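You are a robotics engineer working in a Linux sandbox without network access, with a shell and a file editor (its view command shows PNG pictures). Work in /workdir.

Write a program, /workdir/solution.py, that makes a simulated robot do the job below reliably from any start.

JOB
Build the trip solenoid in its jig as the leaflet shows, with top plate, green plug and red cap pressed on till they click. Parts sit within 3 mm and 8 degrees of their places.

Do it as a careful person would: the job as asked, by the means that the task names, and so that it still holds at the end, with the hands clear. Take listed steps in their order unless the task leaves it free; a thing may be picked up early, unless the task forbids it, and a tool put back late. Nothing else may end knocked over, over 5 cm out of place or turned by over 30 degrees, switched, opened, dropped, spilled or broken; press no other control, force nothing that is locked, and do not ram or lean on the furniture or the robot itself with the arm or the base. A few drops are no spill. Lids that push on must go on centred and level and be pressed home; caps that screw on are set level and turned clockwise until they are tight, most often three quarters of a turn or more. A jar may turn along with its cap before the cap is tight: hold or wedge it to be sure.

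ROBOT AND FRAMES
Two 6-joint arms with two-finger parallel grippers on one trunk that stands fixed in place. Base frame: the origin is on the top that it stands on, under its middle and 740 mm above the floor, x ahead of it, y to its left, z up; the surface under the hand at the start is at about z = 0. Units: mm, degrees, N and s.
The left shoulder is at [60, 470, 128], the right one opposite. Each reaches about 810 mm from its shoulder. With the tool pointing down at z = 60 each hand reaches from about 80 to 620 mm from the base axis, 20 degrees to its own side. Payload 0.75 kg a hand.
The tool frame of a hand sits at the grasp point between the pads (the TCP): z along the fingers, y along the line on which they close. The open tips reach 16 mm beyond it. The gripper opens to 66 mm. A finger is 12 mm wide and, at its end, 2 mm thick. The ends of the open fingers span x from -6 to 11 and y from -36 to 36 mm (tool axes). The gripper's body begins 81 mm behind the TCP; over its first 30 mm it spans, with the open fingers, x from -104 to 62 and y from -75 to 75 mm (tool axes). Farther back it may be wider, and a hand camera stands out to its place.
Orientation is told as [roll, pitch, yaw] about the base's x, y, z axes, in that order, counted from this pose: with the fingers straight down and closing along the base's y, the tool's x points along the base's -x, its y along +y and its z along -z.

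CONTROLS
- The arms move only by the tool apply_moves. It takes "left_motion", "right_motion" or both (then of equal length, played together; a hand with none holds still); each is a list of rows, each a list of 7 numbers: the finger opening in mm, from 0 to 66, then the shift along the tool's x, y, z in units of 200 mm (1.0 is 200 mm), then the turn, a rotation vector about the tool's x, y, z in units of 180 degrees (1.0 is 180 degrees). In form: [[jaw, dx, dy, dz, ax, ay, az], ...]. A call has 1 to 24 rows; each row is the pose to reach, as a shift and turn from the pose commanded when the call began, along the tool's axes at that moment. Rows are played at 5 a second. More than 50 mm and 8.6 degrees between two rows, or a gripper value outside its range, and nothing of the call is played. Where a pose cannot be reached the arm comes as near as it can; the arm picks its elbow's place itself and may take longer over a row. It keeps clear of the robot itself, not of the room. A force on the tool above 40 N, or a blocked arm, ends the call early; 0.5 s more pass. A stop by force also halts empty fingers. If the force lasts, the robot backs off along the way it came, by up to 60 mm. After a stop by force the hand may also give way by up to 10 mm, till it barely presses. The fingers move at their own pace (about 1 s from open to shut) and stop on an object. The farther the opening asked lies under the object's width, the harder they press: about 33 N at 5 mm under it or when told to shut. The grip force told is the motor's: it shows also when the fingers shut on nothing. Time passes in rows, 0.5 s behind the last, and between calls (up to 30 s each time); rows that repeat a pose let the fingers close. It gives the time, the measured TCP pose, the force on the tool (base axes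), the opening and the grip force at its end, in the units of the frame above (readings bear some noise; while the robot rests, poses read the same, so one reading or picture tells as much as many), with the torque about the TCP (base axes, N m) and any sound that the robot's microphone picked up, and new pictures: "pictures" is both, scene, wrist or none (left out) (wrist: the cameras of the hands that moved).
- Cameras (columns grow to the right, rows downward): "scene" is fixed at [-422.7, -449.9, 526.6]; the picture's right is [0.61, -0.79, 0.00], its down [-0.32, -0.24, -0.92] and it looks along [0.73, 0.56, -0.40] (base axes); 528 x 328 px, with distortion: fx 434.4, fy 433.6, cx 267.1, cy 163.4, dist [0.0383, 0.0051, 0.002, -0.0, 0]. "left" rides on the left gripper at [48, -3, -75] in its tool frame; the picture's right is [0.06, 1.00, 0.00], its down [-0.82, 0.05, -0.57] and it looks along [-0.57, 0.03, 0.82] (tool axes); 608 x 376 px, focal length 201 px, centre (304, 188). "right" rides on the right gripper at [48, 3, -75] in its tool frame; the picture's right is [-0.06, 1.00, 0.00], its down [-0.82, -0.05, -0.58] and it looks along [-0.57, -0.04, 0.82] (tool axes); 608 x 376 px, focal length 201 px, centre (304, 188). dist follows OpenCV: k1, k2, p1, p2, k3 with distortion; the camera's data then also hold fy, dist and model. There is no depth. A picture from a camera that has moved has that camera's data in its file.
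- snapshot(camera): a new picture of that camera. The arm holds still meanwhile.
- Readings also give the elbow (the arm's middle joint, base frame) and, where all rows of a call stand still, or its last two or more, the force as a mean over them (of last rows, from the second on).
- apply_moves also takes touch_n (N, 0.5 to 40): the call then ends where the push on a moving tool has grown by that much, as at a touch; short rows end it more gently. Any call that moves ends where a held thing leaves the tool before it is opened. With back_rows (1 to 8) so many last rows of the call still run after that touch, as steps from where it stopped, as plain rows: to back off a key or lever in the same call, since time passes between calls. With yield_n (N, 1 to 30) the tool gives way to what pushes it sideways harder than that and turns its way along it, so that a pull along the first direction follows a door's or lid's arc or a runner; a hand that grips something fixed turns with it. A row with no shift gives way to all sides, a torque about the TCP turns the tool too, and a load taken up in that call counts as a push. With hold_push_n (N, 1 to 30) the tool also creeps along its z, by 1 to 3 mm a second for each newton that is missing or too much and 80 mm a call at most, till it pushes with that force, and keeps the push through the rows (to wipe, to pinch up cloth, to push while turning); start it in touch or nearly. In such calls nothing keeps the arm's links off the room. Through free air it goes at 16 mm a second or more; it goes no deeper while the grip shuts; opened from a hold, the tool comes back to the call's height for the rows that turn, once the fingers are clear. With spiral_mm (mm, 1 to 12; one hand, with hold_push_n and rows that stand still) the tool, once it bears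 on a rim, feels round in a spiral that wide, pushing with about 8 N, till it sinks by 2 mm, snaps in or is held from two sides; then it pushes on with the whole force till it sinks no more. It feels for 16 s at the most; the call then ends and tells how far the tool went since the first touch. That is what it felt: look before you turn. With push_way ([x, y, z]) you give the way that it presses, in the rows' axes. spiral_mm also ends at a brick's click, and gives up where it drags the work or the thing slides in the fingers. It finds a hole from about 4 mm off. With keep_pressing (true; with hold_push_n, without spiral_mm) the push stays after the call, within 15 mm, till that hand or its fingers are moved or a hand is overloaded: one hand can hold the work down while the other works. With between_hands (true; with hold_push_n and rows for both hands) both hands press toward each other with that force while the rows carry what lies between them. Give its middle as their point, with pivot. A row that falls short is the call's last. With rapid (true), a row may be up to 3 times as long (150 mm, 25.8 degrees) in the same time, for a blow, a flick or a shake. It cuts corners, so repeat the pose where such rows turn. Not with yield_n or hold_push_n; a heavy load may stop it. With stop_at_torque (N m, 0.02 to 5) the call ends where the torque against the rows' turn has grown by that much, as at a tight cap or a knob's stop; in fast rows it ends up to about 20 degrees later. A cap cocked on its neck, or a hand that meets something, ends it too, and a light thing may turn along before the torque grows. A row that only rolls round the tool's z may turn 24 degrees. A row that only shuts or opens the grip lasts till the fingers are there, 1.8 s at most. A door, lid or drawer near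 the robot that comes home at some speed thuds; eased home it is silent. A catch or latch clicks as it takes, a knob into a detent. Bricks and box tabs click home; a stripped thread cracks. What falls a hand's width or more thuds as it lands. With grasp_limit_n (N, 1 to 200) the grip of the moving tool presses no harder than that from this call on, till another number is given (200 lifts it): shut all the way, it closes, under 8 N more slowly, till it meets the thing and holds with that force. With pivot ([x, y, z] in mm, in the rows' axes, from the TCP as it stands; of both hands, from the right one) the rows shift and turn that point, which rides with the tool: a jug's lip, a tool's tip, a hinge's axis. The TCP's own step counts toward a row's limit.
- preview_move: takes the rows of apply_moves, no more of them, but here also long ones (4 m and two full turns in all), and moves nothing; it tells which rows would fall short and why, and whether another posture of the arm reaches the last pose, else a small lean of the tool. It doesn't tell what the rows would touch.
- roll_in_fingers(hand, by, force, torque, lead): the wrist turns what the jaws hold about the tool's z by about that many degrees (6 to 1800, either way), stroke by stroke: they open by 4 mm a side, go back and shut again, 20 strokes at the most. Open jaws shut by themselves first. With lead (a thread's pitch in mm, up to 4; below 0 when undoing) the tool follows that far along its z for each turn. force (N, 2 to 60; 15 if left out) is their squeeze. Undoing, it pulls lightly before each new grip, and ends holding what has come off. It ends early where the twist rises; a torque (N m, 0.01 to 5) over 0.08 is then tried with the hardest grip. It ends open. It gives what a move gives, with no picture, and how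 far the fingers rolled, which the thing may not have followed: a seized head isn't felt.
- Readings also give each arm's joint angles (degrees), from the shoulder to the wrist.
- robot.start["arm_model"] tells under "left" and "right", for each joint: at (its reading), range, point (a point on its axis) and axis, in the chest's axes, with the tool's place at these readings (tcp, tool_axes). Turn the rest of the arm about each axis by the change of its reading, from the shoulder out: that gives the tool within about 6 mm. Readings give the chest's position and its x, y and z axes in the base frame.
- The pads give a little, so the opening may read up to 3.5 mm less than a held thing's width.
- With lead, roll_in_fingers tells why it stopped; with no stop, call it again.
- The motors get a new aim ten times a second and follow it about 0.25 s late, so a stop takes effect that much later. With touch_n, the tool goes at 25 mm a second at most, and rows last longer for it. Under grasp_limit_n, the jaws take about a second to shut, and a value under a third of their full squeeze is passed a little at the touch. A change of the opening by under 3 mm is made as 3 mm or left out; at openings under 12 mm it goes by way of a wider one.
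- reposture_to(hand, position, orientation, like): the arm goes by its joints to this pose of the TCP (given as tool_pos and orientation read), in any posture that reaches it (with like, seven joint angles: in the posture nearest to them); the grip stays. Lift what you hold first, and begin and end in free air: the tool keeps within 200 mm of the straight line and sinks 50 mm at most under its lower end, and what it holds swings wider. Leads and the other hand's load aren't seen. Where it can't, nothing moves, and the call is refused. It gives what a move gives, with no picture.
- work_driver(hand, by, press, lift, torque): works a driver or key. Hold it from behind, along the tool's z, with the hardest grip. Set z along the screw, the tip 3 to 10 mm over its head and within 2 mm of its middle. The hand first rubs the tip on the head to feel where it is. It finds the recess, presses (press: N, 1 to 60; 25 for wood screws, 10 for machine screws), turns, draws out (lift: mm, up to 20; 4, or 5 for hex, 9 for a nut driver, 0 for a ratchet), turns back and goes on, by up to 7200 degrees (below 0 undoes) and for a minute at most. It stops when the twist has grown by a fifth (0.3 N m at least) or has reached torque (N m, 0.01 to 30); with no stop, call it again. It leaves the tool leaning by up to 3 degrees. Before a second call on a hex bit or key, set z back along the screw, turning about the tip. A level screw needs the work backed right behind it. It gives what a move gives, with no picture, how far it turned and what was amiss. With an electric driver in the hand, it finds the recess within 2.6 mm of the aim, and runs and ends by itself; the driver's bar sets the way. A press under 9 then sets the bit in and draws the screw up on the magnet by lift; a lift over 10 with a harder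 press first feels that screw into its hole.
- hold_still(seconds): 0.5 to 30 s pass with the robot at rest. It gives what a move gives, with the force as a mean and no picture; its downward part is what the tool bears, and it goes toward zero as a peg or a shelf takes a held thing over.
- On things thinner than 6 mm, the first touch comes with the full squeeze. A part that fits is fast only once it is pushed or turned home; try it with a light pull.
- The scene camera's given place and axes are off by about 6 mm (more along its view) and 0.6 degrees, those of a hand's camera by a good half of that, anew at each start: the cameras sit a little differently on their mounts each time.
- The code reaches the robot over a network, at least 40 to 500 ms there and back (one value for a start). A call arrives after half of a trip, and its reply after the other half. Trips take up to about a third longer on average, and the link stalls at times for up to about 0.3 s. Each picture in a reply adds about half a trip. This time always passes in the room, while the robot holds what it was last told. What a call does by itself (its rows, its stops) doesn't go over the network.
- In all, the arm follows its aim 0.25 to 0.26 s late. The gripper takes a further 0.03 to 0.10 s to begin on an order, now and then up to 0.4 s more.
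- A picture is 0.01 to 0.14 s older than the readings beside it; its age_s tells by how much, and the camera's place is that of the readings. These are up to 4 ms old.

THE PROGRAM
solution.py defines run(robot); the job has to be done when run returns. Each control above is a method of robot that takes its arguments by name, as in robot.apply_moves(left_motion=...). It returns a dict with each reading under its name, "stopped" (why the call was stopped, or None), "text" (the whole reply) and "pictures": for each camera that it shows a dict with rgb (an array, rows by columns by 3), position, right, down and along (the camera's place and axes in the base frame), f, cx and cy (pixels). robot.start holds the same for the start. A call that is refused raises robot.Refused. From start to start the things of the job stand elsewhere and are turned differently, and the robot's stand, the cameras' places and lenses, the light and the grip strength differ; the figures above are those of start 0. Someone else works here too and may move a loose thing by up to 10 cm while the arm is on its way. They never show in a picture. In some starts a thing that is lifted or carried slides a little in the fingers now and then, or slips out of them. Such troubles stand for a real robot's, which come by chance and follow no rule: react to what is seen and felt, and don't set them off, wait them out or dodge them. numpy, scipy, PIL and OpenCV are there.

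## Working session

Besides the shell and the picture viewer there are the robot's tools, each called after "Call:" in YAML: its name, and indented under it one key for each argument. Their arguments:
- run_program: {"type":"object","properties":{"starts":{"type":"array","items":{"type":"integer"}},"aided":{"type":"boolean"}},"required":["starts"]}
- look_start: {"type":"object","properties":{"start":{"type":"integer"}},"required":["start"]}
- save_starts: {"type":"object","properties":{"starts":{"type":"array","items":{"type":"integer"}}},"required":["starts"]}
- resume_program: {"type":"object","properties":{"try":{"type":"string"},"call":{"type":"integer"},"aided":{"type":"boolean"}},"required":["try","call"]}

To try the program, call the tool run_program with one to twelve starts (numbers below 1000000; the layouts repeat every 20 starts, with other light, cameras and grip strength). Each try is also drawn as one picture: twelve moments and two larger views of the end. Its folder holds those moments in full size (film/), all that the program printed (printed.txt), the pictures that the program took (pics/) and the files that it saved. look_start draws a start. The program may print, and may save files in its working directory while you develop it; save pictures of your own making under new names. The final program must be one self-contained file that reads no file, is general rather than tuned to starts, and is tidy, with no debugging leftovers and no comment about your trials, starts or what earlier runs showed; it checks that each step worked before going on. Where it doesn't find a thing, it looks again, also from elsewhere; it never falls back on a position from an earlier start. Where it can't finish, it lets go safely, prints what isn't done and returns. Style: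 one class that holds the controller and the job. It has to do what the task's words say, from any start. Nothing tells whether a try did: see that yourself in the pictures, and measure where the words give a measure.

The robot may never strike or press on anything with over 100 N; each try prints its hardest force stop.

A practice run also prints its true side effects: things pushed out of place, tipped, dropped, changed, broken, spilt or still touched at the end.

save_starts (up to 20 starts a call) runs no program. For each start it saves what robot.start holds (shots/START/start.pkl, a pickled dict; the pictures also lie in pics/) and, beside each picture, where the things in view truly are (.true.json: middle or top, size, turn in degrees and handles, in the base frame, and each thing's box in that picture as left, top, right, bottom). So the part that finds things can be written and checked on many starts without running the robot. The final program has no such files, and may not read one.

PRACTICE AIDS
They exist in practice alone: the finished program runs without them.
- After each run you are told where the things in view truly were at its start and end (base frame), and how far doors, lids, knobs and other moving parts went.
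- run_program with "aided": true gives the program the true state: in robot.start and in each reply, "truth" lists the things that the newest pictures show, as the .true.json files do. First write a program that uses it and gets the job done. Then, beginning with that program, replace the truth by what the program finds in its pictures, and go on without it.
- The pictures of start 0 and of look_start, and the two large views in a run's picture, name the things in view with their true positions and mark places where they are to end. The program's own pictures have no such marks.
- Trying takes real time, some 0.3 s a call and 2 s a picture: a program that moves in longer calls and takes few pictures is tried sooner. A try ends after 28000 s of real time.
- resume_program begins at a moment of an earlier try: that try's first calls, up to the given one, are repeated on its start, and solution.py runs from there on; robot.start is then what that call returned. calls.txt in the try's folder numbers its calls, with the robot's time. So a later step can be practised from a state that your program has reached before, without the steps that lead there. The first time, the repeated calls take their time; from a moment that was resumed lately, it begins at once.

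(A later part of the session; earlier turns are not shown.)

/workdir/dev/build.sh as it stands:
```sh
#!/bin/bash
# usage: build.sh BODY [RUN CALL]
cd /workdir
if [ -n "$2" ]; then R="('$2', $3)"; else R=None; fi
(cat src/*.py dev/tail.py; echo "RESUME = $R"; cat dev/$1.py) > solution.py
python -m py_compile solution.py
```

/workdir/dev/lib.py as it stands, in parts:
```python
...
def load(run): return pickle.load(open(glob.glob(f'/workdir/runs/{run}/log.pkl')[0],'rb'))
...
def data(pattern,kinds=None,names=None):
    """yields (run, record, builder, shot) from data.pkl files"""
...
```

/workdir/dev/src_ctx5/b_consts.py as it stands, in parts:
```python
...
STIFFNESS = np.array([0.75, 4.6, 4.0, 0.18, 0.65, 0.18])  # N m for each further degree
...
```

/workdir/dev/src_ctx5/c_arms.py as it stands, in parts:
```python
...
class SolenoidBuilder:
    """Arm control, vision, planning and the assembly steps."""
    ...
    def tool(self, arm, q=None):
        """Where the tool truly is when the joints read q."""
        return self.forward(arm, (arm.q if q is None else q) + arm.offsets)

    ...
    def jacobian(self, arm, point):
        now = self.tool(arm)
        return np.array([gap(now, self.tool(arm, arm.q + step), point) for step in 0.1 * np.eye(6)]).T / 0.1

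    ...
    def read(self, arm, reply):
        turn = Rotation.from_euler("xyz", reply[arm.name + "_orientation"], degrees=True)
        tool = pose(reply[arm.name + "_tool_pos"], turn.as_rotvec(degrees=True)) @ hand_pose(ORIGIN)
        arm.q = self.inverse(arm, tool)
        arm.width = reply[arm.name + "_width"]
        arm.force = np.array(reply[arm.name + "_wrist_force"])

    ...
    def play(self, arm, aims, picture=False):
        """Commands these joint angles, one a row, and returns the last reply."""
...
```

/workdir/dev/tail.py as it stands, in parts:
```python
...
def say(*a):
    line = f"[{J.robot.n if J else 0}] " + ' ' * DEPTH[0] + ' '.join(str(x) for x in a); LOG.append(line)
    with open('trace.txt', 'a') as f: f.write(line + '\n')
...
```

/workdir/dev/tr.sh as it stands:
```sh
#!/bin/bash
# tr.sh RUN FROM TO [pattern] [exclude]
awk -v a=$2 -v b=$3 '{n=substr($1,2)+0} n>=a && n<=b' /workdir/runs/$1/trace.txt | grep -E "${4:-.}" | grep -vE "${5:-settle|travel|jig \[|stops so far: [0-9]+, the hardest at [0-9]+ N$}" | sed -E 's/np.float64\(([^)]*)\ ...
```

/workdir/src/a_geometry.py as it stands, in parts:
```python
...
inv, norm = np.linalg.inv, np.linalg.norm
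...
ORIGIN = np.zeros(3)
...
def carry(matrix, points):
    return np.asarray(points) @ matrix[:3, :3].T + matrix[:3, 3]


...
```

```bash
cd /workdir; W=150 dev/tr.sh 023_start7 205 900 | head -80
```

```text
[205] STATE plug 205 t 475.6
[206] screws show
[206] EXAMINE plug [301.55 143.18 6.5 ] -> [320.94 148.88 6.5 ] up [-0.93 -0.37 -0. ] [(0.83, 0), (0.82, 0), (0.73, 178), (0.73, 180), (0.71, 180)] tr
[206] PLAN plug left [220. 10. 0.05] cost 12.9 tilt 40
[208] track plug [318.71 149.33 6.54] moved [-2.23 0.45 0.04 0.07] score 0.83 sup 0.88/104 truth@208 [313, 147, 7] z[0, 13] tilt90 yaw-69.0
[209] track plug [319.27 149.47 6.29] moved [0.56 0.14 -0.26 0.16] score 0.67 sup 0.73/109 truth@209 [313, 147, 7] z[0, 13] tilt90 yaw-69.0
[210] track plug [318.26 149.29 6.89] moved [-1.01 -0.18 0.6 -0.13] score 0.47 sup 0.82/107 truth@210 [313, 147, 7] z[0, 13] tilt90 yaw-69.0
[212] hold w21.3 [11.81 -0.02 21.27] axis [-44.1 -0.14] d [-0.41 -0.09 -0.02 -0.01 -0.16] sup 0.75/107 slid 0.76 [-0.4 -0.03 -0.04 -0.16] truth@212 [3
[213] hold w21.3 [12.69 -0.02 21.34] axis [-44.11 -0.1 ] d [0.89 0. 0.07 0.01 -0.06] sup 0.56/107 slid 0.58 [0.22 0.99 0.12 -0.23] truth@213 [313, 148
[215] hold w21.3 [12.78 -0.04 21.3 ] axis [-44.11 -0.38] d [0.09 -0.02 -0.04 -0. 0.36] sup 0.58/107 slid 0.60 [0.04 0.11 0.09 0.38] truth@215 [224, 13
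[218] descend 4.7 to -4.5 short 4.9 xy [-0.23 -0.56 -0.11 0.08 -0. ] F [-0.3 -7.9 2.1]
[221] let_go plug truth@221 [223, 13, 11] z[0, 22] tilt0 yaw120.0
[221] track plug [221.36 10.57 0.61] moved [1.59 1.13 0.56 -0.1 ] score 0.80 sup 0.84/112 truth@221 [223, 13, 11] z[0, 22] tilt0 yaw120.0
[221] PLAN plug right seats cost 6.0 tilt 25
[223] track plug [223.81 12. 0.95] moved [4.04 2.56 0.9 -0.17] score 0.71 sup 0.81/109 truth@223 [223, 13, 11] z[0, 22] tilt0 yaw120.0
[224] track plug [224.99 12.33 1.06] moved [1.18 0.33 0.12 -0.29] score 0.56 sup 0.62/109 truth@224 [223, 13, 11] z[0, 22] tilt0 yaw120.0
[224] screws show
[225] track plug [227.04 13.25 0.96] moved [2.05 0.92 -0.11 0.47] score 0.49 sup 0.56/108 truth@225 [223, 13, 11] z[0, 22] tilt0 yaw120.0
[228] hold w21.3 [8.46 0.03 25.87] axis [-24.74 -0.49] d [-0.22 -0.07 -0.04 -0.01 0.18] sup 0.56/108 slid 0.57 [0.08 -0.56 -0.06 0.27] truth@228 [224,
[229] hold w21.3 [8.47 0.01 25.84] axis [-24.74 -0.51] d [0.02 -0.02 -0.03 -0.01 0.06] sup 0.54/108 slid 0.54 [0.19 -0.33 -0.06 0.13] truth@229 [222, 
[230] hold w21.3 [8.44 -0.01 25.84] axis [-24.74 -0.46] d [-0.03 -0.02 0. -0. -0.12] sup 0.55/108 slid 0.56 [0.14 -0.34 -0.08 -0.07] truth@230 [313, 4
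[232] descend 50.1 to 40.7 short 1.5 xy [0.15 1.29 -0.05 0.3 0.1 ] F [3. 11. 0.5]
[233] descend 42.1 to 37.7 short 4.7 xy [0.27 0.37 -0.32 0.28 0.08] F [2.9 9.8 1.4]
[237] FEEL plug [2.51 -0.06 -4.2 ]
[238] hold w21.3 [11.16 -0.23 21.63] axis [-24.76 -0.45] d [0.21 -0.16 -0.02 0.02 -0.03] sup 0.77/107 slid 0.76 [0.45 -0.38 0.13 0.03] truth@238 [318,
[243] descend 48.5 to 40.7 short 3.7 xy [0.46 0.12 -0.03 -1.08 -0.02] F [-0.6 -2.6 -2.4]
[244] descend 44.3 to 37.7 short 6.5 xy [0.73 0.3 -0.03 -1.08 -0.02] F [-2.6 -7.4 -2.9]
[246] descend 47.6 to 40.7 short 3.5 xy [0.34 -0.66 -0.31 -0.98 -0.24] F [-3.2 -9.4 -4. ]
[247] descend 44.2 to 37.7 short 6.3 xy [0.84 0.73 -0.04 -1.08 -0.12] F [1.7 7.7 0.3]
[249] descend 47.3 to 40.7 short 3.5 xy [0.98 0.38 -0.04 -0.97 -0.21] F [2.4 9.6 -0.8]
[250] descend 44.2 to 37.7 short 6.2 xy [1.21 0.44 -0.13 -0.89 -0.15] F [-3.5 -11. -3.9]
[256] hold w21.3 [11.16 -0.2 21.62] axis [-24.76 -0.38] d [-0. 0.03 -0. -0. -0.16] sup 0.73/107 slid 0.78 [0.38 -0.59 0.12 -0.05] truth@256 [318, 49, 
[259] descend 48.6 to 40.7 short 3.4 xy [0.74 0.55 -0.36 -1.03 0.09] F [0.9 3.6 -1. ]
[260] descend 44.1 to 37.7 short 6.3 xy [1.13 1.19 -0.18 -1.12 0.08] F [4.8 17.3 2.2]
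[262] descend 47.3 to 40.7 short 3.8 xy [0.02 0.81 0.01 -1.3 0.15] F [4.8 17.6 3.9]
[263] descend 44.5 to 37.7 short 7.8 xy [0.52 0.4 -0.17 -1.6 -0.02] F [-5.4 -15.2 -4.4]
[266] descend 48.7 to 40.7 short 4.3 xy [0.66 1.29 0.16 -0.03 0.07] F [1.9 5.5 -1.1]
[273] hold w21.3 [11.18 -0.15 21.62] axis [-24.76 -0.4 ] d [0.02 0.05 -0. 0. 0.05] sup 0.69/107 slid 0.73 [0.34 -0.57 0.1 0.02] truth@273 [318, 51, 57
[279] descend 49.6 to 40.5 short -0.9 xy [1.16 -1.26 -1.67 -2.32 -0.06] F [-2.2 -4.8 -4.5]
[279] THREAD plug 40 at 33.9 calls 42
[280] descend 39.6 to 33.2 short 5.2 xy [2.04 -0.3 -1.14 -2.1 -0.01] F [-2.2 -5. -1.1]
[281] lean 10 moved [-1.66 -0.4 -0.29] F [5.6 4.8 10.7] w 21.3
[282] lean 13 moved [-0.63 -0.15 -0.05] F [7.1 1.8 11. ] w 21.3
[283] lean 16 moved [-1.18 -0.05 -0.02] F [6.9 0.3 13.3] w 21.3
[284] lean 19 moved [-0.41 0.04 0.05] F [8. 4.8 17.9] w 21.3
[285] lean 22 moved [-1. -0. -0.06] F [8.4 -1.3 20.2] w 21.3
[286] lean 25 moved [-0.51 0.05 -0.19] F [11.2 7.9 23.9] w 21.3
[287] TEXT stopped in row 3 (right hand): the force on the tool passed its limit at 40 N (the readings are from after the stop); the commanded pose is
[287] play SETBACK the right arm was stopped: stopped in row 3 (right hand): the force on the tool passed its limit at 40 N (the readings are from aft
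[287] lean SETBACK the right arm was stopped: stopped in row 3 (right hand): the force on the tool passed its limit at 40 N (the readings are from aft
[287] attempt SETBACK the right arm was stopped: stopped in row 3 (right hand): the force on the tool passed its limit at 40 N (the readings are from 
[291] hold w21.3 [10.64 -0.08 21.66] axis [-24.73 -0.34] d [-0.54 0.07 0.04 -0.03 -0.12] sup 0.52/107 slid 0.60 [-0.22 -0.49 -0.16 -0.3 ] truth@291 [2
[294] descend 6.2 to -4.5 short 8.8 xy [0.09 1.47 -0.48 0.09 0.12] F [0.2 -0.8 -0.3]
[297] let_go plug truth@297 [221, 12, 11] z[0, 22] tilt0 yaw121.0
[297] track plug [221.29 10.88 1.08] moved [1.44 -0.03 1.03 0.4 ] score 0.71 sup 0.80/109 truth@297 [221, 12, 11] z[0, 22] tilt0 yaw121.0
[298] screws show
[298] EXAMINE plug [219.85 10.91 0.05] -> [219.96 12.54 0.05] up [0. 0. 1.] [(0.85, 0), (0.84, 0), (0.84, 0), (0.59, 90), (0.56, 90)] truth@298 [221, 
[298] PLAN plug right seats cost 6.0 tilt 25
[299] track plug [221.47 10.66 0.91] moved [1.52 -1.88 0.86 -0.54] score 0.67 sup 0.74/109 truth@299 [221, 12, 11] z[0, 22] tilt0 yaw121.0
[300] track plug [222.73 11.23 1.36] moved [1.26 0.57 0.45 -0.23] score 0.61 sup 0.66/109 truth@300 [221, 12, 11] z[0, 22] tilt0 yaw121.0
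[300] screws show
[301] track plug [223.79 11.79 1.6 ] moved [1.05 0.56 0.24 0.02] score 0.51 sup 0.57/108 truth@301 [221, 12, 11] z[0, 22] tilt0 yaw121.0
[302] hold w21.3 [7.07 -0.02 24.96] axis [-24.26 -0.1 ] d [0.09 -0.02 -0.03 -0. 0.25] sup 0.59/108 slid 0.60 [0.22 -0.2 0.01 0.25] truth@302 [221, 12,
[303] hold w21.3 [7.11 -0.07 24.93] axis [-24.26 -0.09] d [0.04 -0.05 -0.03 0. -0.02] sup 0.57/108 slid 0.58 [0.24 -0.29 0.04 0.02] truth@303 [221, 13
[304] hold w21.3 [7.07 -0.05 24.94] axis [-24.26 -0.15] d [-0.04 0.02 0.01 -0. 0.12] sup 0.57/108 slid 0.57 [0.11 -0.25 -0.02 0.05] truth@304 [313, 49
[306] descend 50.4 to 40.6 short 2.6 xy [1.17 0.75 0.11 -0.14 -0.1 ] F [0. 2.4 -0.8]
[307] descend 43.2 to 37.6 short 5.6 xy [1.24 1.18 0.12 -0.06 0.2 ] F [1.1 1.3 0.7]
[312] FEEL plug [1.85 -0.04 -2.99]
[313] hold w21.3 [9.05 -0.27 21.92] axis [-24.27 -0.01] d [0.13 -0.18 -0.03 0.02 -0.33] sup 0.72/107 slid 0.71 [0.42 -0.49 0.11 -0.16] truth@313 [318,
[314] descend 49.1 to 39.9 short -0.6 xy [0.38 -0.76 -0.71 0.49 0.17] F [2.2 6.4 -1.3]
[314] THREAD plug 40 at 34.2 calls 2
[315] descend 39.4 to 32.6 short 4.7 xy [0.69 0.58 -0.26 0.52 -0.04] F [0.9 3.7 -0.9]
[316] lean 10 moved [-1.65 -1.38 -0.23] F [7. 5.6 10.4] w 21.3
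[317] lean 13 moved [-0.01 -0.18 -0.1 ] F [11.7 18.8 15.6] w 21.3
[318] lean 16 moved [0.07 -0.24 0.01] F [11.5 11.6 15.5] w 21.3
[319] lean 19 moved [-0.1 -0.16 0.01] F [15.3 21.2 19.9] w 21.3
[320] TEXT heard: snap
[320] lean 22 moved [-0.87 -0.03 -1.12] F [12. 4.5 16.3] w 21.3
[323] let_go plug truth@323 [319, 50, 43] z[32, 54] tilt0 yaw88.0
[323] STATE cap 323 t 715.6
```

```bash
cd /workdir; cat > dev/k2.py <<'EOF'
exec(open('/workdir/dev/lib.py').read())
run=sys.argv[1]
DATA,MOVES=pickle.load(open(f'runs/{run}/data.pkl','rb'))
j=SolenoidBuilder(Record(start=load('011_start21')[0]))
R=[]
for n,name,q0,aim0,aims,q,W,sag,fr,stack in MOVES:
    a=[a for a in j.arms if a.name==name][0]; a.q=q; a.offsets=np.zeros(6)
    J=j.jacobian(a,ORIGIN)
    tau=-(np.degrees(J[:3]).T@W[:3]/1000+J[3:].T@W[3:])
    lead=aims[-1]-q
    R.append((n,name,'lean' in stack,tau,lead,sag))
    if 'lean' in stack or 'descend' in stack and n>313: print(n,'tau',tau,'lead',lead-sag,'K',tau/(lead-sag), 'M',W[3:])
for name in ('left','right'):
  T=np.array([r[3] for r in R if r[1]==name]); L=np.array([r[4] for r in R if r[1]==name])
  for k in range(6):
    p=np.polyfit(L[:,k],T[:,k],1); print(name,k,p,np.std(T[:,k]-np.polyval(p,L[:,k])),np.std(T[:,k]))
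EOF
python dev/k2.py 023_start7
```

```text
281 tau [1.33 6.86 5.1  2.28 1.62 0.21] lead [0.71 1.85 0.62 2.43 0.92 0.35] K [1.87 3.7  8.21 0.94 1.76 0.6 ] M [ 0.07 -0.63  0.3 ]
282 tau [2.69 7.14 4.92 2.66 1.44 0.28] lead [0.76 2.26 0.88 2.91 0.98 0.31] K [3.54 3.15 5.61 0.92 1.47 0.9 ] M [ 0.34 -0.67  0.51]
283 tau [2.94 8.44 5.4  2.89 1.27 0.3 ] lead [1.   2.82 1.   3.08 1.18 0.84] K [2.95 2.99 5.4  0.94 1.07 0.35] M [ 0.4  -0.73  0.55]
284 tau [ 2.35 11.21  7.72  3.29  2.06  0.36] lead [1.06 3.12 1.48 3.66 1.06 0.95] K [2.23 3.6  5.2  0.9  1.94 0.38] M [ 0.2  -0.72  0.52]
285 tau [ 4.14 12.39  7.4   3.74  1.18  0.29] lead [1.24 3.61 1.67 3.95 1.17 0.92] K [3.34 3.43 4.42 0.95 1.01 0.31] M [ 0.45 -0.76  0.55]
286 tau [ 3.27 14.96 10.58  4.05  2.91  0.3 ] lead [1.39 4.07 1.84 4.18 1.38 0.93] K [2.35 3.68 5.74 0.97 2.11 0.32] M [ 0.22 -0.71  0.45]
314 tau [-0.51 -0.38  1.06  0.08  1.22  0.02] lead [ 0.01 -0.61 -0.04  0.12 -0.11  0.09] K [-34.34   0.63 -23.91   0.66 -10.63   0.26] M [-0.12 -0.05 -0.03]
315 tau [-0.51 -0.34  0.51 -0.09  0.67  0.04] lead [ 0.04 -0.04 -0.11  0.12  0.08  0.05] K [-14.18   7.61  -4.67  -0.73   8.57   0.71] M [-0.08  0.04  0.  ]
316 tau [ 2.09  6.78  5.36  1.92  1.81 -0.03] lead [0.78 1.69 1.04 1.67 0.44 0.3 ] K [ 2.68  4.01  5.15  1.15  4.14 -0.09] M [ 0.19 -0.26  0.06]
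317 tau [ 1.1  10.35  9.91  2.56  4.26  0.09] lead [0.79 2.13 1.15 2.29 0.66 0.07] K [1.4  4.86 8.62 1.12 6.46 1.27] M [-0.22 -0.18  0.01]
318 tau [ 2.75 10.16  8.63  2.92  3.24  0.09] lead [1.04 2.56 1.43 2.71 0.76 0.17] K [2.64 3.97 6.02 1.08 4.27 0.54] M [ 0.08 -0.39  0.14]
319 tau [ 2.27 13.22 12.29  3.43  5.13  0.1 ] lead [1.25 3.08 1.52 2.99 1.05 0.32] K [1.82 4.29 8.07 1.15 4.87 0.32] M [-0.14 -0.37  0.06]
320 tau [ 4.87 10.2   7.41  3.53  1.94  0.11] lead [1.33 3.57 1.43 3.36 1.52 0.43] K [3.66 2.86 5.19 1.05 1.28 0.25] M [ 0.04 -0.58  0.14]
337 tau [ 0.37  3.18  4.9   0.07  2.62 -0.02] lead [-0.   -0.15  0.28  0.01  0.07 -0.03] K [-116.51  -21.54   17.54    4.67   35.35    0.5 ] M [0.22 0.24 0.  ]
338 tau [ 0.45  4.33  5.47  0.05  2.54 -0.02] lead [-0.02  0.31  0.05  0.1   0.3   0.02] K [-21.18  13.79 116.76   0.45   8.58  -0.84] M [0.24 0.21 0.  ]
342 tau [ 0.21  0.68  2.04  0.05  1.38 -0.02] lead [ 0.02 -0.34  0.05  0.07  0.15 -0.11] K [12.34 -1.99 39.81  0.77  9.33  0.17] M [ 0.14  0.13 -0.01]
344 tau [ 0.08  0.19 -0.5   0.09 -0.46  0.02] lead [-0.03  0.09  0.2   0.13 -0.03 -0.24] K [-2.23  2.21 -2.44  0.69 16.28 -0.08] M [-0.14 -0.04  0.01]
345 tau [ 0.01  7.58  6.75 -0.15  1.93  0.  ] lead [ 0.02  1.18  0.69 -0.2   0.1   0.02] K [ 0.55  6.44  9.73  0.75 19.76  0.23] M [0.26 0.22 0.02]
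346 tau [-0.07  6.8   4.75 -0.08  0.82  0.01] lead [-0.03  1.55  0.86 -0.05  0.04  0.05] K [ 2.36  4.4   5.51  1.41 18.56  0.16] M [-0.13  0.02  0.  ]
347 tau [ 0.01  4.88  1.49  0.01 -0.95 -0.  ] lead [-0.01  1.85  0.95 -0.13 -0.1   0.07] K [-0.56  2.65  1.57 -0.11  9.95 -0.02] M [-0.33 -0.12 -0.02]
left 0 [-0.14  0.28] 0.6225571443288234 0.6231943512159991
left 1 [1.51 1.26] 1.92404329792461 2.2523403952037704
left 2 [1.39 0.53] 2.37347568614246 2.422543586567585
left 3 [0.15 0.06] 0.2524168168137554 0.25681363547730607
left 4 [0.35 0.5 ] 1.285739577875647 1.2894843313382423
left 5 [-0.01  0.  ] 0.02655677015770635 0.02662374763815237
right 0 [2.21 0.04] 0.9374926463481608 1.284800259615432
right 1 [2.95 1.77] 2.0921611154733064 3.79243800528817
right 2 [5.74 0.5 ] 2.1162169136079627 3.3877495631189003
right 3 [ 1.07 -0.15] 0.3233585895833536 1.078069495059478
right 4 [1.96 0.38] 1.4488165855723918 1.6229145857688705
right 5 [0.14 0.01] 0.06108457165332592 0.07806309784120764
```

```bash
cd /workdir; head -3 runs/023_start7/calls.txt; tail -2 runs/023_start7/calls.txt; W=150 dev/tr.sh 021_start3 185 200
```

```text
1 2.0 s apply_moves
2 5.2 s apply_moves
3 7.1 s apply_moves
350 779.2 s apply_moves
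351 783.2 s apply_moves
[185] descend 94.4 to 86.7 short -0.2 xy [-0.17 -0.04 0.96 0.76 0.12] F [3.6 -5.7 -1.7]
[185] THREAD plate 92 at 86.8 calls 5
[186] feed 76 at 76.5 calls 1 [0.25 0.74 -0.07 -0.17 0.17] F [5.5 -7.9 1.7]
[189] hold w25.4 [1.76 0.06 27.01] axis [0.09 0.06] d [0. 0. 0.02 -0.01 0.01] sup 0.91/298 slid 0.90 [-0.08 0.28 -0.13 0.01] truth@189 [351, 49, 84] z
[190] descend 75.7 to 68.0 short -1.9 xy [-0.36 -0.16 0.47 0.2 -0.13] F [-0.3 -0.9 -4.5]
[190] THREAD plate 73 at 66.1 calls 4
[191] descend 66.1 to 60.5 short 5.3 xy [-0.13 -0.23 0.56 0.16 -0.13] F [2. -1.4 -0.9]
[192] lean 10 moved [-0.05 0.32 -0.49] F [4.2 -4.4 13.4] w 25.4
[193] TEXT heard: snap
[193] lean 13 moved [-0.2 0.3 -1. ] F [6.1 -10.1 21.3] w 25.4
[196] let_go plate truth@196 [350, 50, 73] z[65, 81] tilt0 yaw-90.0
[196] STATE plug 196 t 445.4
[200] screws show
[200] EXAMINE plug [266.36 -41.21 6.5 ] -> [266.05 -24.57 6.51] up [0.49 -0.87 -0. ] [(0.81, 0), (0.79, 0), (0.76, 1), (0.74, 3), (0.68, 90)] truth@20
[200] PLAN plug right [240. -100. 0.05] cost 11.0 tilt 50
```

```bash
cd /workdir; ls runs/021_start3/state*; cat > dev/body6.py <<'EOF'
def body(j):
    M = [m for m in pickle.load(open('/workdir/runs/021_start3/data.pkl', 'rb'))[1] if m[0] == 193][0]
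    arm = [a for a in j.arms if a.name == M[1]][0]
    arm.aim, arm.q, arm.sag, arm.friction, arm.jaw = M[4][-1], M[5], M[7], M[8], 16.6
    rest = arm.q.copy(); out = []
    base = rest + arm.sag + np.degrees(j.jacobian(arm, 27 * Z)[2]) / 1000 * -10 / STIFFNESS
    for k, amount in ((0, 1.0), (3, 1.2), (4, 1.2), (5, 2.0), (2, .5)):
        for share in (0, .5, 1, 1.5, .5, -.5, -1, -1.5, -.5):
            aim = base + np.eye(6)[k] * amount * share
            rows = [aim + np.eye(6)[1] * .4, aim, aim, aim]
            j.play(arm, rows)
            W = np.r_[arm.force, j.robot.last[arm.name + '_moment']]
            Jm = j.jacobian(arm, ORIGIN)
            tau = -(np.degrees(Jm[:3]).T @ W[:3] / 1000 + Jm[3:].T @ W[3:])
            say(k, share, 'lead', aim - arm.q - arm.sag, 'dq', arm.q - rest, 'W', W, 'tau', tau)
EOF
S=$(ls runs/021_start3/state_* | sed 's/.*state_//; s/.pkl//' | sort -n | awk '$1<193' | tail -1); echo $S; dev/build.sh body6 021_start3 $S
```

```text
runs/021_start3/state_113.pkl
runs/021_start3/state_143.pkl
runs/021_start3/state_196.pkl
runs/021_start3/state_23.pkl
runs/021_start3/state_255.pkl
runs/021_start3/state_50.pkl
runs/021_start3/state_75.pkl
143
```

Call:
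resume_program:
  try: "021_start3"
  call: 193

```text
start 3: the program ran to its end; ended at 509 s after 45 calls; force stops 0; side effects: sol plate is still touched; picture: runs/024_start3/film.png
truly, at the start (base frame, mm): iron core middle [149.0, 104.0, 16.0], turned 14.0 degrees; return spring middle [337.0, 121.0, 8.0], turned -165.0 degrees; solenoid coil middle [312.0, 199.0, 24.0], turned 176.0 degrees; solenoid plunger middle [293.0, 130.0, 24.0], turned 119.0 degrees; top plate middle [105.0, -124.0, 8.0], turned -163.0 degrees; terminal plug middle [274.0, -36.0, 7.0], turned 30.0 degrees; striker cap middle [417.0, 191.0, 9.0], turned -47.0 degrees; solenoid yoke middle [342.0, 50.0, 41.0], turned -90.0 degrees; leaflet middle [572.0, 102.0, 133.0], turned -88.0 degrees
truly, at the end (base frame, mm): return spring middle [350.0, 49.0, 44.0], turned -161.0 degrees; solenoid coil middle [341.0, 50.0, 40.0], turned -90.0 degrees; solenoid plunger middle [350.0, 50.0, 76.0], turned 119.0 degrees; top plate middle [350.0, 50.0, 73.0], turned -91.0 degrees; terminal plug middle [274.0, -36.0, 7.0], turned 30.0 degrees; striker cap middle [417.0, 191.0, 9.0], turned -47.0 degrees; solenoid yoke middle [341.0, 50.0, 41.0], turned -90.0 degrees; leaflet middle [572.0, 102.0, 133.0], turned -88.0 degrees
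calls 188 t 508.8 cpu 0 seated ['core', 'spring', 'coil', 'plunger']
```

```bash
cd /workdir; W=190 dev/tr.sh 024_start3 0 900 | head -80
```

```text
[144] 0 0 lead [-0.01 1.15 0.66 -0.05 -0.03 -0.01] dq [0.01 -0.04 0.07 0. -0.03 0.01] W [8.1 -11.1 9.9 0.19 0.2 0. ] tau [-0.15 5.32 6.04 -0.02 2.44 -0. ]
[145] 0 0.5 lead [0.45 1.19 0.6 0.04 0.04 -0.06] dq [0.05 -0.08 0.13 -0.09 -0.1 0.06] W [4.3 -9.5 10.8 0.32 0.06 0. ] tau [0.98 5.63 5.42 0.24 1.71 0. ]
[146] 0 1 lead [0.76 1.22 0.54 0.49 0.08 -0.13] dq [0.24 -0.1 0.19 -0.54 -0.15 0.13] W [5. -13.9 11.8 0.29 0.07 -0.05] tau [2.03 6.31 6.73 0.67 2.53 -0.05]
[147] 0 1.5 lead [1.18 1.18 0.61 0.63 0.01 -0.23] dq [0.32 -0.06 0.12 -0.68 -0.07 0.23] W [-2.4 -7.2 7.1 0.16 -0.04 -0.16] tau [3.29 3.7 3.09 1.07 0.77 -0.16]
[148] 0 0.5 lead [0.19 1.19 0.59 0.63 0.02 -0.22] dq [0.31 -0.07 0.14 -0.68 -0.08 0.22] W [2.7 -7.7 7.3 0.08 0.25 -0.03] tau [1.16 3.83 3.88 0.6 1.33 -0.03]
[149] 0 -0.5 lead [-0.42 1.2 0.54 -0.27 0.03 0.32] dq [-0.08 -0.09 0.19 0.22 -0.1 -0.32] W [2.6 0.3 6.3 -0.1 0.27 0.04] tau [-1.22 3.21 2.08 -0.18 0.15 0.03]
[150] 0 -1 lead [-0.8 1.18 0.58 -0.45 -0.07 0.27] dq [-0.2 -0.06 0.15 0.4 0.01 -0.27] W [3.2 2.6 3.2 0.08 0.17 0.02] tau [-2.13 1.47 0.69 -0.72 -0.24 0.02]
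[151] 0 -1.5 lead [-1.25 1.13 0.64 -0.54 -0.13 0.23] dq [-0.25 -0.02 0.09 0.49 0.07 -0.23] W [7.2 -1. 4.9 -0.01 0.25 0.09] tau [-2.83 2.56 2.52 -0.85 0.82 0.08]
[152] 0 -0.5 lead [-0.26 1.14 0.63 -0.54 -0.13 0.21] dq [-0.24 -0.02 0.1 0.49 0.07 -0.21] W [3.1 -1.9 6. 0.06 0. 0.04] tau [-0.79 3.15 2.53 -0.33 0.59 0.04]
[153] 3 0 lead [0.14 1.16 0.59 -0.32 -0.11 0.09] dq [-0.14 -0.04 0.14 0.27 0.05 -0.09] W [2.9 -7.1 6.7 0.3 -0.01 0.03] tau [0.83 3.47 3.58 0.14 1.23 0.03]
[154] 3 0.5 lead [0.14 1.16 0.58 0.28 -0.09 0.09] dq [-0.14 -0.04 0.15 0.27 0.03 -0.09] W [4. -7.8 7.2 0.21 -0.01 0.05] tau [0.55 3.85 4.1 0.09 1.54 0.05]
[155] 3 1 lead [0.26 1.24 0.44 0.61 0.04 0.15] dq [-0.26 -0.13 0.29 0.54 -0.1 -0.15] W [-4.5 3.9 -0.3 -0.56 0.13 0.03] tau [0.72 0.02 -1.14 0.72 -0.76 0.03]
[156] 3 1.5 lead [0.33 1.16 0.56 1.03 -0.09 0.24] dq [-0.33 -0.05 0.17 0.72 0.03 -0.24] W [-3. -0.3 3.8 -0.45 0.17 0.03] tau [1.32 2.17 1.02 0.91 -0.03 0.03]
[157] 3 0.5 lead [0.33 1.16 0.56 -0.17 -0.09 0.24] dq [-0.33 -0.05 0.17 0.72 0.03 -0.24] W [-1.3 1. 2.7 -0.24 -0.1 0.07] tau [0.18 1.58 0.65 0.16 -0.07 0.07]
[158] 3 -0.5 lead [-0.11 1.14 0.56 -0.33 -0.1 -0.06] dq [0.11 -0.03 0.17 -0.32 0.04 0.06] W [3.7 -5.4 6.9 0.34 -0.04 0. ] tau [0.03 3.53 3.39 -0.21 1.02 0.01]
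[159] 3 -1 lead [-0.23 1.2 0.45 -0.61 0.01 -0.13] dq [0.23 -0.08 0.28 -0.64 -0.07 0.13] W [3.5 -4.1 6.4 0.33 -0.07 -0.04] tau [-0.23 3.25 2.98 -0.34 0.82 -0.03]
[160] 3 -1.5 lead [-0.29 1.17 0.51 -1.08 -0.06 -0.11] dq [0.29 -0.05 0.22 -0.77 -0.01 0.11] W [4.2 -0.6 5.6 0.29 -0.17 -0.1 ] tau [-1.49 2.84 2.22 -0.92 0.42 -0.09]
[161] 3 -0.5 lead [-0.29 1.17 0.51 0.12 -0.06 -0.11] dq [0.29 -0.05 0.22 -0.77 -0.01 0.11] W [1.1 -0.6 3.8 -0.22 0.06 -0.03] tau [-0.26 2.13 1.53 0.07 0.35 -0.03]
[162] 4 0 lead [-0.19 1.18 0.49 0.5 -0.05 -0.08] dq [0.19 -0.06 0.24 -0.55 -0.01 0.08] W [1.8 -3.2 5. -0.18 0.22 0.11] tau [0.07 2.72 2.39 0.37 0.73 0.1 ]
[163] 4 0.5 lead [-0.13 1.22 0.41 0.36 0.62 0.01] dq [0.13 -0.11 0.32 -0.41 -0.09 -0.01] W [2.9 -4.1 3.8 -0.42 0.06 -0.01] tau [-0.01 2.45 2.67 0.28 1.3 -0.02]
[164] 4 1 lead [-0.07 1.18 0.47 0.18 1.1 0.19] dq [0.07 -0.07 0.26 -0.23 0.04 -0.19] W [5.6 -8.3 2.9 -0.57 -0.01 -0.02] tau [0.1 2.34 3.82 0.34 2.46 -0.03]
[165] 4 1.5 lead [-0.1 1.21 0.44 0.14 1.57 0.17] dq [0.1 -0.1 0.29 -0.19 0.17 -0.17] W [7.7 -10.8 1.7 -0.43 -0.22 -0.02] tau [-0.04 1.85 4.29 0.03 3.12 -0.02]
[166] 4 0.5 lead [-0.11 1.2 0.45 0.14 0.38 0.16] dq [0.11 -0.08 0.28 -0.19 0.16 -0.16] W [4.6 -6.2 4.5 -0.05 -0.06 0.03] tau [-0.14 2.67 3.31 -0.06 1.6 0.03]
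[167] 4 -0.5 lead [-0.05 1.27 0.24 0.13 -0.47 0.12] dq [0.05 -0.16 0.49 -0.18 -0.2 -0.12] W [2.4 -3.7 9. 0.3 0.2 0.04] tau [0.04 4.42 3.37 0.03 0.48 0.04]
[168] 4 -1 lead [-0.05 1.22 0.33 0.13 -0.88 0.12] dq [0.05 -0.11 0.4 -0.18 -0.38 -0.12] W [0.7 1.5 7.3 0.18 0.28 -0.02] tau [-0.71 3.4 1.62 -0.16 -0.5 -0.02]
[169] 4 -1.5 lead [0. 1.24 0.3 -0.01 -1.43 0.1 ] dq [-0. -0.12 0.43 -0.04 -0.44 -0.1 ] W [-1.8 3.1 9.6 0.39 0.33 0. ] tau [-0.15 4.28 1.41 -0.02 -1.25 -0. ]
[170] 4 -0.5 lead [-0. 1.26 0.27 -0.01 -0.21 0.1 ] dq [0. -0.14 0.46 -0.04 -0.45 -0.1 ] W [1.4 -2. 8. 0.03 0.29 -0.03] tau [0.03 4.01 2.76 0.21 0.27 -0.03]
[171] 5 0 lead [-0.02 1.32 0.16 0.04 0.35 0.17] dq [0.02 -0.2 0.57 -0.09 -0.41 -0.17] W [-5.8 6.4 -1.9 -0.4 -0.16 0.02] tau [0.54 -0.88 -2.28 0.32 -1.29 0.02]
[172] 5 0.5 lead [-0.01 1.21 0.35 -0. 0.13 1.09] dq [0.01 -0.1 0.38 -0.05 -0.2 -0.09] W [2.8 -5.2 6.6 0.06 0.12 0.18] tau [0.17 3.49 3.28 0.22 1.03 0.18]
[173] 5 1 lead [-0.04 1.32 0.21 0.08 0.23 1.24] dq [0.04 -0.2 0.52 -0.13 -0.29 0.76] W [4. -5.7 7.9 0.16 0.13 0.25] tau [-0.26 4.1 3.85 0.05 1.16 0.25]
[174] 5 1.5 lead [-0.03 1.31 0.2 0.07 0.26 1.05] dq [0.03 -0.19 0.53 -0.12 -0.32 1.95] W [3.9 -6.3 6.6 0.16 0.1 0.27] tau [-0.06 3.47 3.59 0.11 1.27 0.27]
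[175] 5 0.5 lead [-0.02 1.32 0.18 0.07 0.26 -0.84] dq [0.02 -0.2 0.55 -0.12 -0.33 1.84] W [1.5 -1.7 4.1 -0.1 -0.04 -0.2 ] tau [0.07 2.29 1.87 -0.06 0.54 -0.2 ]
[176] 5 -0.5 lead [0. 1.32 0.19 -0.01 0.2 -1.3 ] dq [-0. -0.2 0.54 -0.04 -0.26 0.3 ] W [3.6 -4.5 5.5 -0.01 0.16 -0.26] tau [0.07 2.95 2.96 0.01 1.04 -0.26]
[177] 5 -1 lead [-0.01 1.32 0.17 0.01 0.2 -1.01] dq [0.01 -0.2 0.56 -0.06 -0.26 -0.99] W [3. -4. 5.8 -0.04 0.13 -0.28] tau [0.19 3.12 2.9 0.04 0.93 -0.28]
[178] 5 -1.5 lead [-0.01 1.3 0.19 0.02 0.17 -1.02] dq [0.01 -0.19 0.54 -0.07 -0.24 -1.98] W [-2.2 5.2 2.1 -0.25 -0.08 -0.25] tau [-0.35 1.11 -0.52 -0.2 -0.86 -0.25]
[179] 5 -0.5 lead [-0.01 1.31 0.18 0.01 0.18 0.88] dq [0.01 -0.19 0.55 -0.07 -0.24 -1.88] W [3.3 -5.3 7.3 0.04 0.16 0.23] tau [-0.06 3.85 3.57 0.2 1.09 0.23]
[180] 2 0 lead [-0.01 1.32 0.16 0. 0.2 0.89] dq [0.01 -0.2 0.57 -0.06 -0.26 -0.89] W [2.8 -3.9 3.7 0. -0.03 0.28] tau [-0.31 2.09 2.3 0.01 0.96 0.28]
[181] 2 0.5 lead [-0.01 1.32 0.41 0. 0.2 0.89] dq [0.01 -0.2 0.57 -0.06 -0.26 -0.89] W [-1.3 1.1 0.2 -0.29 -0.24 0.17] tau [0.05 0.41 0.02 0.08 0.05 0.17]
[182] 2 1 lead [-0.01 1.31 0.65 0. 0.22 0.89] dq [0.01 -0.2 0.58 -0.05 -0.28 -0.89] W [6.6 -10.4 9.1 0.18 0.11 0.22] tau [0.06 4.92 5.53 0.12 2.21 0.22]
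[183] 2 1.5 lead [-0.01 1.44 0.69 0.04 0.44 0.78] dq [0.01 -0.32 0.79 -0.09 -0.51 -0.78] W [1.5 -3.7 4.7 -0.21 -0.2 0.23] tau [0.22 2.84 2.64 0.17 1.05 0.23]
[184] 2 0.5 lead [0. 1.33 0.39 0. 0.21 0.7 ] dq [-0. -0.22 0.59 -0.05 -0.28 -0.7 ] W [-5.6 7.9 -3.7 -0.34 -0.25 0.21] tau [-0.17 -1.84 -3.09 0.05 -1.5 0.21]
[185] 2 -0.5 lead [-0.02 1.26 0.01 0.05 0.07 0.67] dq [0.02 -0.15 0.47 -0.1 -0.14 -0.67] W [-8.5 10.6 -4.2 -0.32 -0.23 0.17] tau [0.29 -2.27 -4.22 0.21 -2.3 0.17]
[186] 2 -1 lead [-0.01 1.24 -0.21 0.05 0.06 0.68] dq [0.01 -0.13 0.44 -0.1 -0.12 -0.68] W [-8.8 12.2 -5.5 -0.37 -0.15 0.12] tau [0. -3. -4.98 0.16 -2.59 0.12]
[187] 2 -1.5 lead [0. 1.1 -0.21 0.01 -0.18 0.59] dq [-0. 0.01 0.19 -0.06 0.11 -0.59] W [-3.9 7.5 -1.2 -0.07 0.16 0.09] tau [-0.65 -0.97 -2.48 -0.03 -1.7 0.09]
[188] 2 -0.5 lead [0.02 1.17 0.15 -0.04 -0.02 0.52] dq [-0.02 -0.06 0.33 -0.01 -0.04 -0.52] W [-0.3 1.1 2.9 -0.07 0.08 0.08] tau [-0.28 1.46 0.59 0.04 -0.22 0.08]
```

```bash
cd /workdir; cat > dev/k3.py <<'EOF'
exec(open('/workdir/dev/lib.py').read())
j=SolenoidBuilder(Record(start=load('011_start21')[0]))
print(j.arms[0].links)
R=[]
for run in ('023_start7','024_start3'):
  DATA,MOVES=pickle.load(open(f'runs/{run}/data.pkl','rb'))
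  for n,name,q0,aim0,aims,q,W,sag,fr,stack in MOVES:
    if not ('lean' in stack or run[2]=='4'): continue
    a=[a for a in j.arms if a.name==name][0]; a.q=q; a.offsets=np.zeros(6)
    J=j.jacobian(a,ORIGIN); A=-np.c_[np.degrees(J[:3]).T/1000,J[3:].T]
    d=carry(j.tool(a),-a.links[2]*Z)-a.shoulder; d/=norm(d)
    R.append((A@W,aims[-1]-q-sag,A[:,:3]@d,run))
def res(K,show=False):
    out=[]
    for tau,l,d,run in R:
        e=(tau-K*l)*[1,1,1,2,2,5]; d=d*[1,1,1,2,2,5]; xi=e@d/(d@d); out.append(e-xi*d)
        if show: print(run,round(xi,1),out[-1])
    return np.ravel(out)
s=least_squares(res,[2.5,3.7,4.5,.9,1.45,.22]); print(s.x,np.sqrt(np.diag(inv(s.jac.T@s.jac)))*s.fun.std(),s.fun.reshape(-1,6).std(0)); res(s.x,True)
EOF
python dev/k3.py | head -32
```

```text
(np.float64(305.8869072059149), np.float64(299.99248323916385), np.float64(199.72453529799486))
[3.2  2.44 3.28 0.89 0.45 0.25] [0.17 0.07 0.19 0.03 0.14 0.03] [0.4  1.29 0.42 0.34 0.67 0.29]
023_start7 8.3 [-0.23  0.85  0.67 -0.3  -0.88  0.6 ]
023_start7 5.9 [ 0.75  0.56  0.35 -0.23 -0.32  1.  ]
023_start7 5.4 [ 0.18  0.58  0.57 -0.04 -0.64  0.41]
023_start7 10.0 [-0.22  1.79 -0.04 -0.53 -0.77  0.57]
023_start7 6.2 [ 0.65  2.47  0.12  0.07 -1.12  0.27]
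023_start7 14.8 [-0.06  2.33  0.24 -0.18 -1.25  0.31]
023_start7 8.5 [ 0.23  1.1  -0.55  0.37 -0.11 -0.51]
023_start7 21.2 [ 0.16  1.25 -0.12 -0.17 -0.44  0.37]
023_start7 15.0 [ 0.51  1.15 -0.49  0.19 -0.1   0.24]
023_start7 24.8 [ 0.03  1.09 -0.08  0.18 -0.48  0.1 ]
023_start7 7.3 [ 1.12  0.13  0.55  0.67 -0.37 -0.01]
023_start7 13.2 [-0.17  2.19  0.2   0.18 -1.26 -0.  ]
023_start7 6.3 [-0.03  1.82 -0.12 -0.   -0.81 -0.02]
023_start7 -4.0 [ 0.08  1.15 -0.33  0.23 -0.29 -0.1 ]
024_start3 12.6 [-0.19  0.11 -0.23 -0.01  0.14 -0.01]
024_start3 10.3 [-0.52  0.77  0.11  0.34 -0.48  0.06]
024_start3 14.6 [-0.45  0.58  0.24  0.35 -0.49 -0.09]
024_start3 3.9 [-0.5   0.1  -0.16  0.96  0.09 -0.51]
024_start3 6.4 [ 0.53 -0.28 -0.12  0.02  0.24  0.12]
024_start3 1.0 [ 0.11  0.11  0.02  0.09 -0.07 -0.22]
024_start3 -2.8 [ 0.44 -0.85 -0.28 -0.65  0.66 -0.26]
024_start3 2.7 [ 1.14 -0.7  -0.46 -0.76  0.73  0.13]
024_start3 2.5 [ 0.04 -0.09 -0.34  0.27  0.34 -0.08]
024_start3 5.7 [ 0.33 -0.44 -0.21  0.81  0.4   0.03]
024_start3 7.4 [ 0.05 -0.38 -0.2  -0.36  0.36  0.13]
024_start3 -7.0 [-0.05 -1.67 -0.31  0.35  1.11 -0.01]
024_start3 -1.2 [ 0.29 -0.42 -0.38 -0.05  0.53 -0.14]
024_start3 -2.2 [-0.84 -0.82 -0.44  0.59  0.81  0.07]
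024_start3 5.1 [ 0.34 -0.23 -0.12  0.12  0.21  0.07]
024_start3 4.1 [ 0.5  -0.45  0.17  0.37  0.08 -0.02]
```

```bash
cd /workdir; cat dev/p1.py; for s in 5 7 18; do grep -n "SETBACK" runs/021_start$s/trace.txt | grep attempt | cut -c1-140 | head -8; done
```

```text
exec(open('/workdir/dev/lib.py').read())
st=load('011_start21')[0]
def world(s):
    T=layout(s); j=SolenoidBuilder(Record(start=st))
    yk={13:(242,100),16:(342,100)}.get(s) if 'yoke' not in T else T['yoke']['centre'][:2]
    j.jig=pose((yk[0]+8,yk[1],0))
    if 'leaflet' in T:
        L=T['leaflet']; j.leaflet=pose((*L['centre'][:2],0),(L['yaw']+90)*Z)@pose((-97,0,0))
    for n,p in PARTS.items():
        if n not in T: continue
        c=T[n]['centre']; w=pose((c[0],c[1],0),(T[n]['yaw']+90)*Z)
        if n=='coil': w=w@pose((9,0,0))
        if n=='plug': w=w@j.resting(p,X)[0]@pose(-11*Z)
        j.loose[n]=w
    return j
def hand(T): 
    return f"yaw {np.degrees(np.arctan2(-T[0,1],T[1,1])):.0f} tilt {angle(T[:3,2],-Z):.0f}"
if __name__=='__main__':
  for s in map(int,sys.argv[1:]) if sys.argv[1:] else range(20):
    j=world(s); out=[]; t=time.time()
    for n,p in PARTS.items():
        if n not in j.loose: continue
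        o=[]
        for k in range(5):
            try: m=j.plan(p)
            except Setback as e: o.append('FAIL'); break
            o.append(f"{m.arm.name[0]}{angle((m.start@m.grip.tool)[:3,2],-Z):.0f}"+(f"[{hand(m.goal@m.grip.tool).split()[1]}]" if m.seats else '')+f"({m.cost:.0f})")
            if m.seats: break
            j.loose[n]=m.goal
        del j.loose[n]; j.seated[n]=p.seat; out.append(n[:5]+' '+'>'.join(o))
    print(s,' | '.join(out),f'{time.time()-t:.0f}s')
262:[349]  attempt SETBACK the plug is not where it was
110:[111]  attempt SETBACK the left arm was stopped: stopped in row 4 (left hand): the held thing left the tool; the commanded pose is now t
161:[159]  attempt SETBACK the plate is not where it was
271:[285]  attempt SETBACK the right arm was stopped: stopped in row 3 (right hand): the force on the tool passed its limit at 40 N (the rea
558:[475]  attempt SETBACK the plug does not go in
838:[660]  attempt SETBACK the plug does not go in
1144:[865]  attempt SETBACK the plug does not go in
1418:[1038]  attempt SETBACK the right arm was stopped: stopped in row 3 (right hand): the force on the tool passed its limit at 40 N (the r
1740:[1254]  attempt SETBACK the plug does not go in
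53:[65]  attempt SETBACK the spring is not held as it seems
79:[91]  attempt SETBACK the spring is not held as it seems
108:[121]  attempt SETBACK the spring is not where it was
158:[168]  attempt SETBACK the spring meets no ground
```

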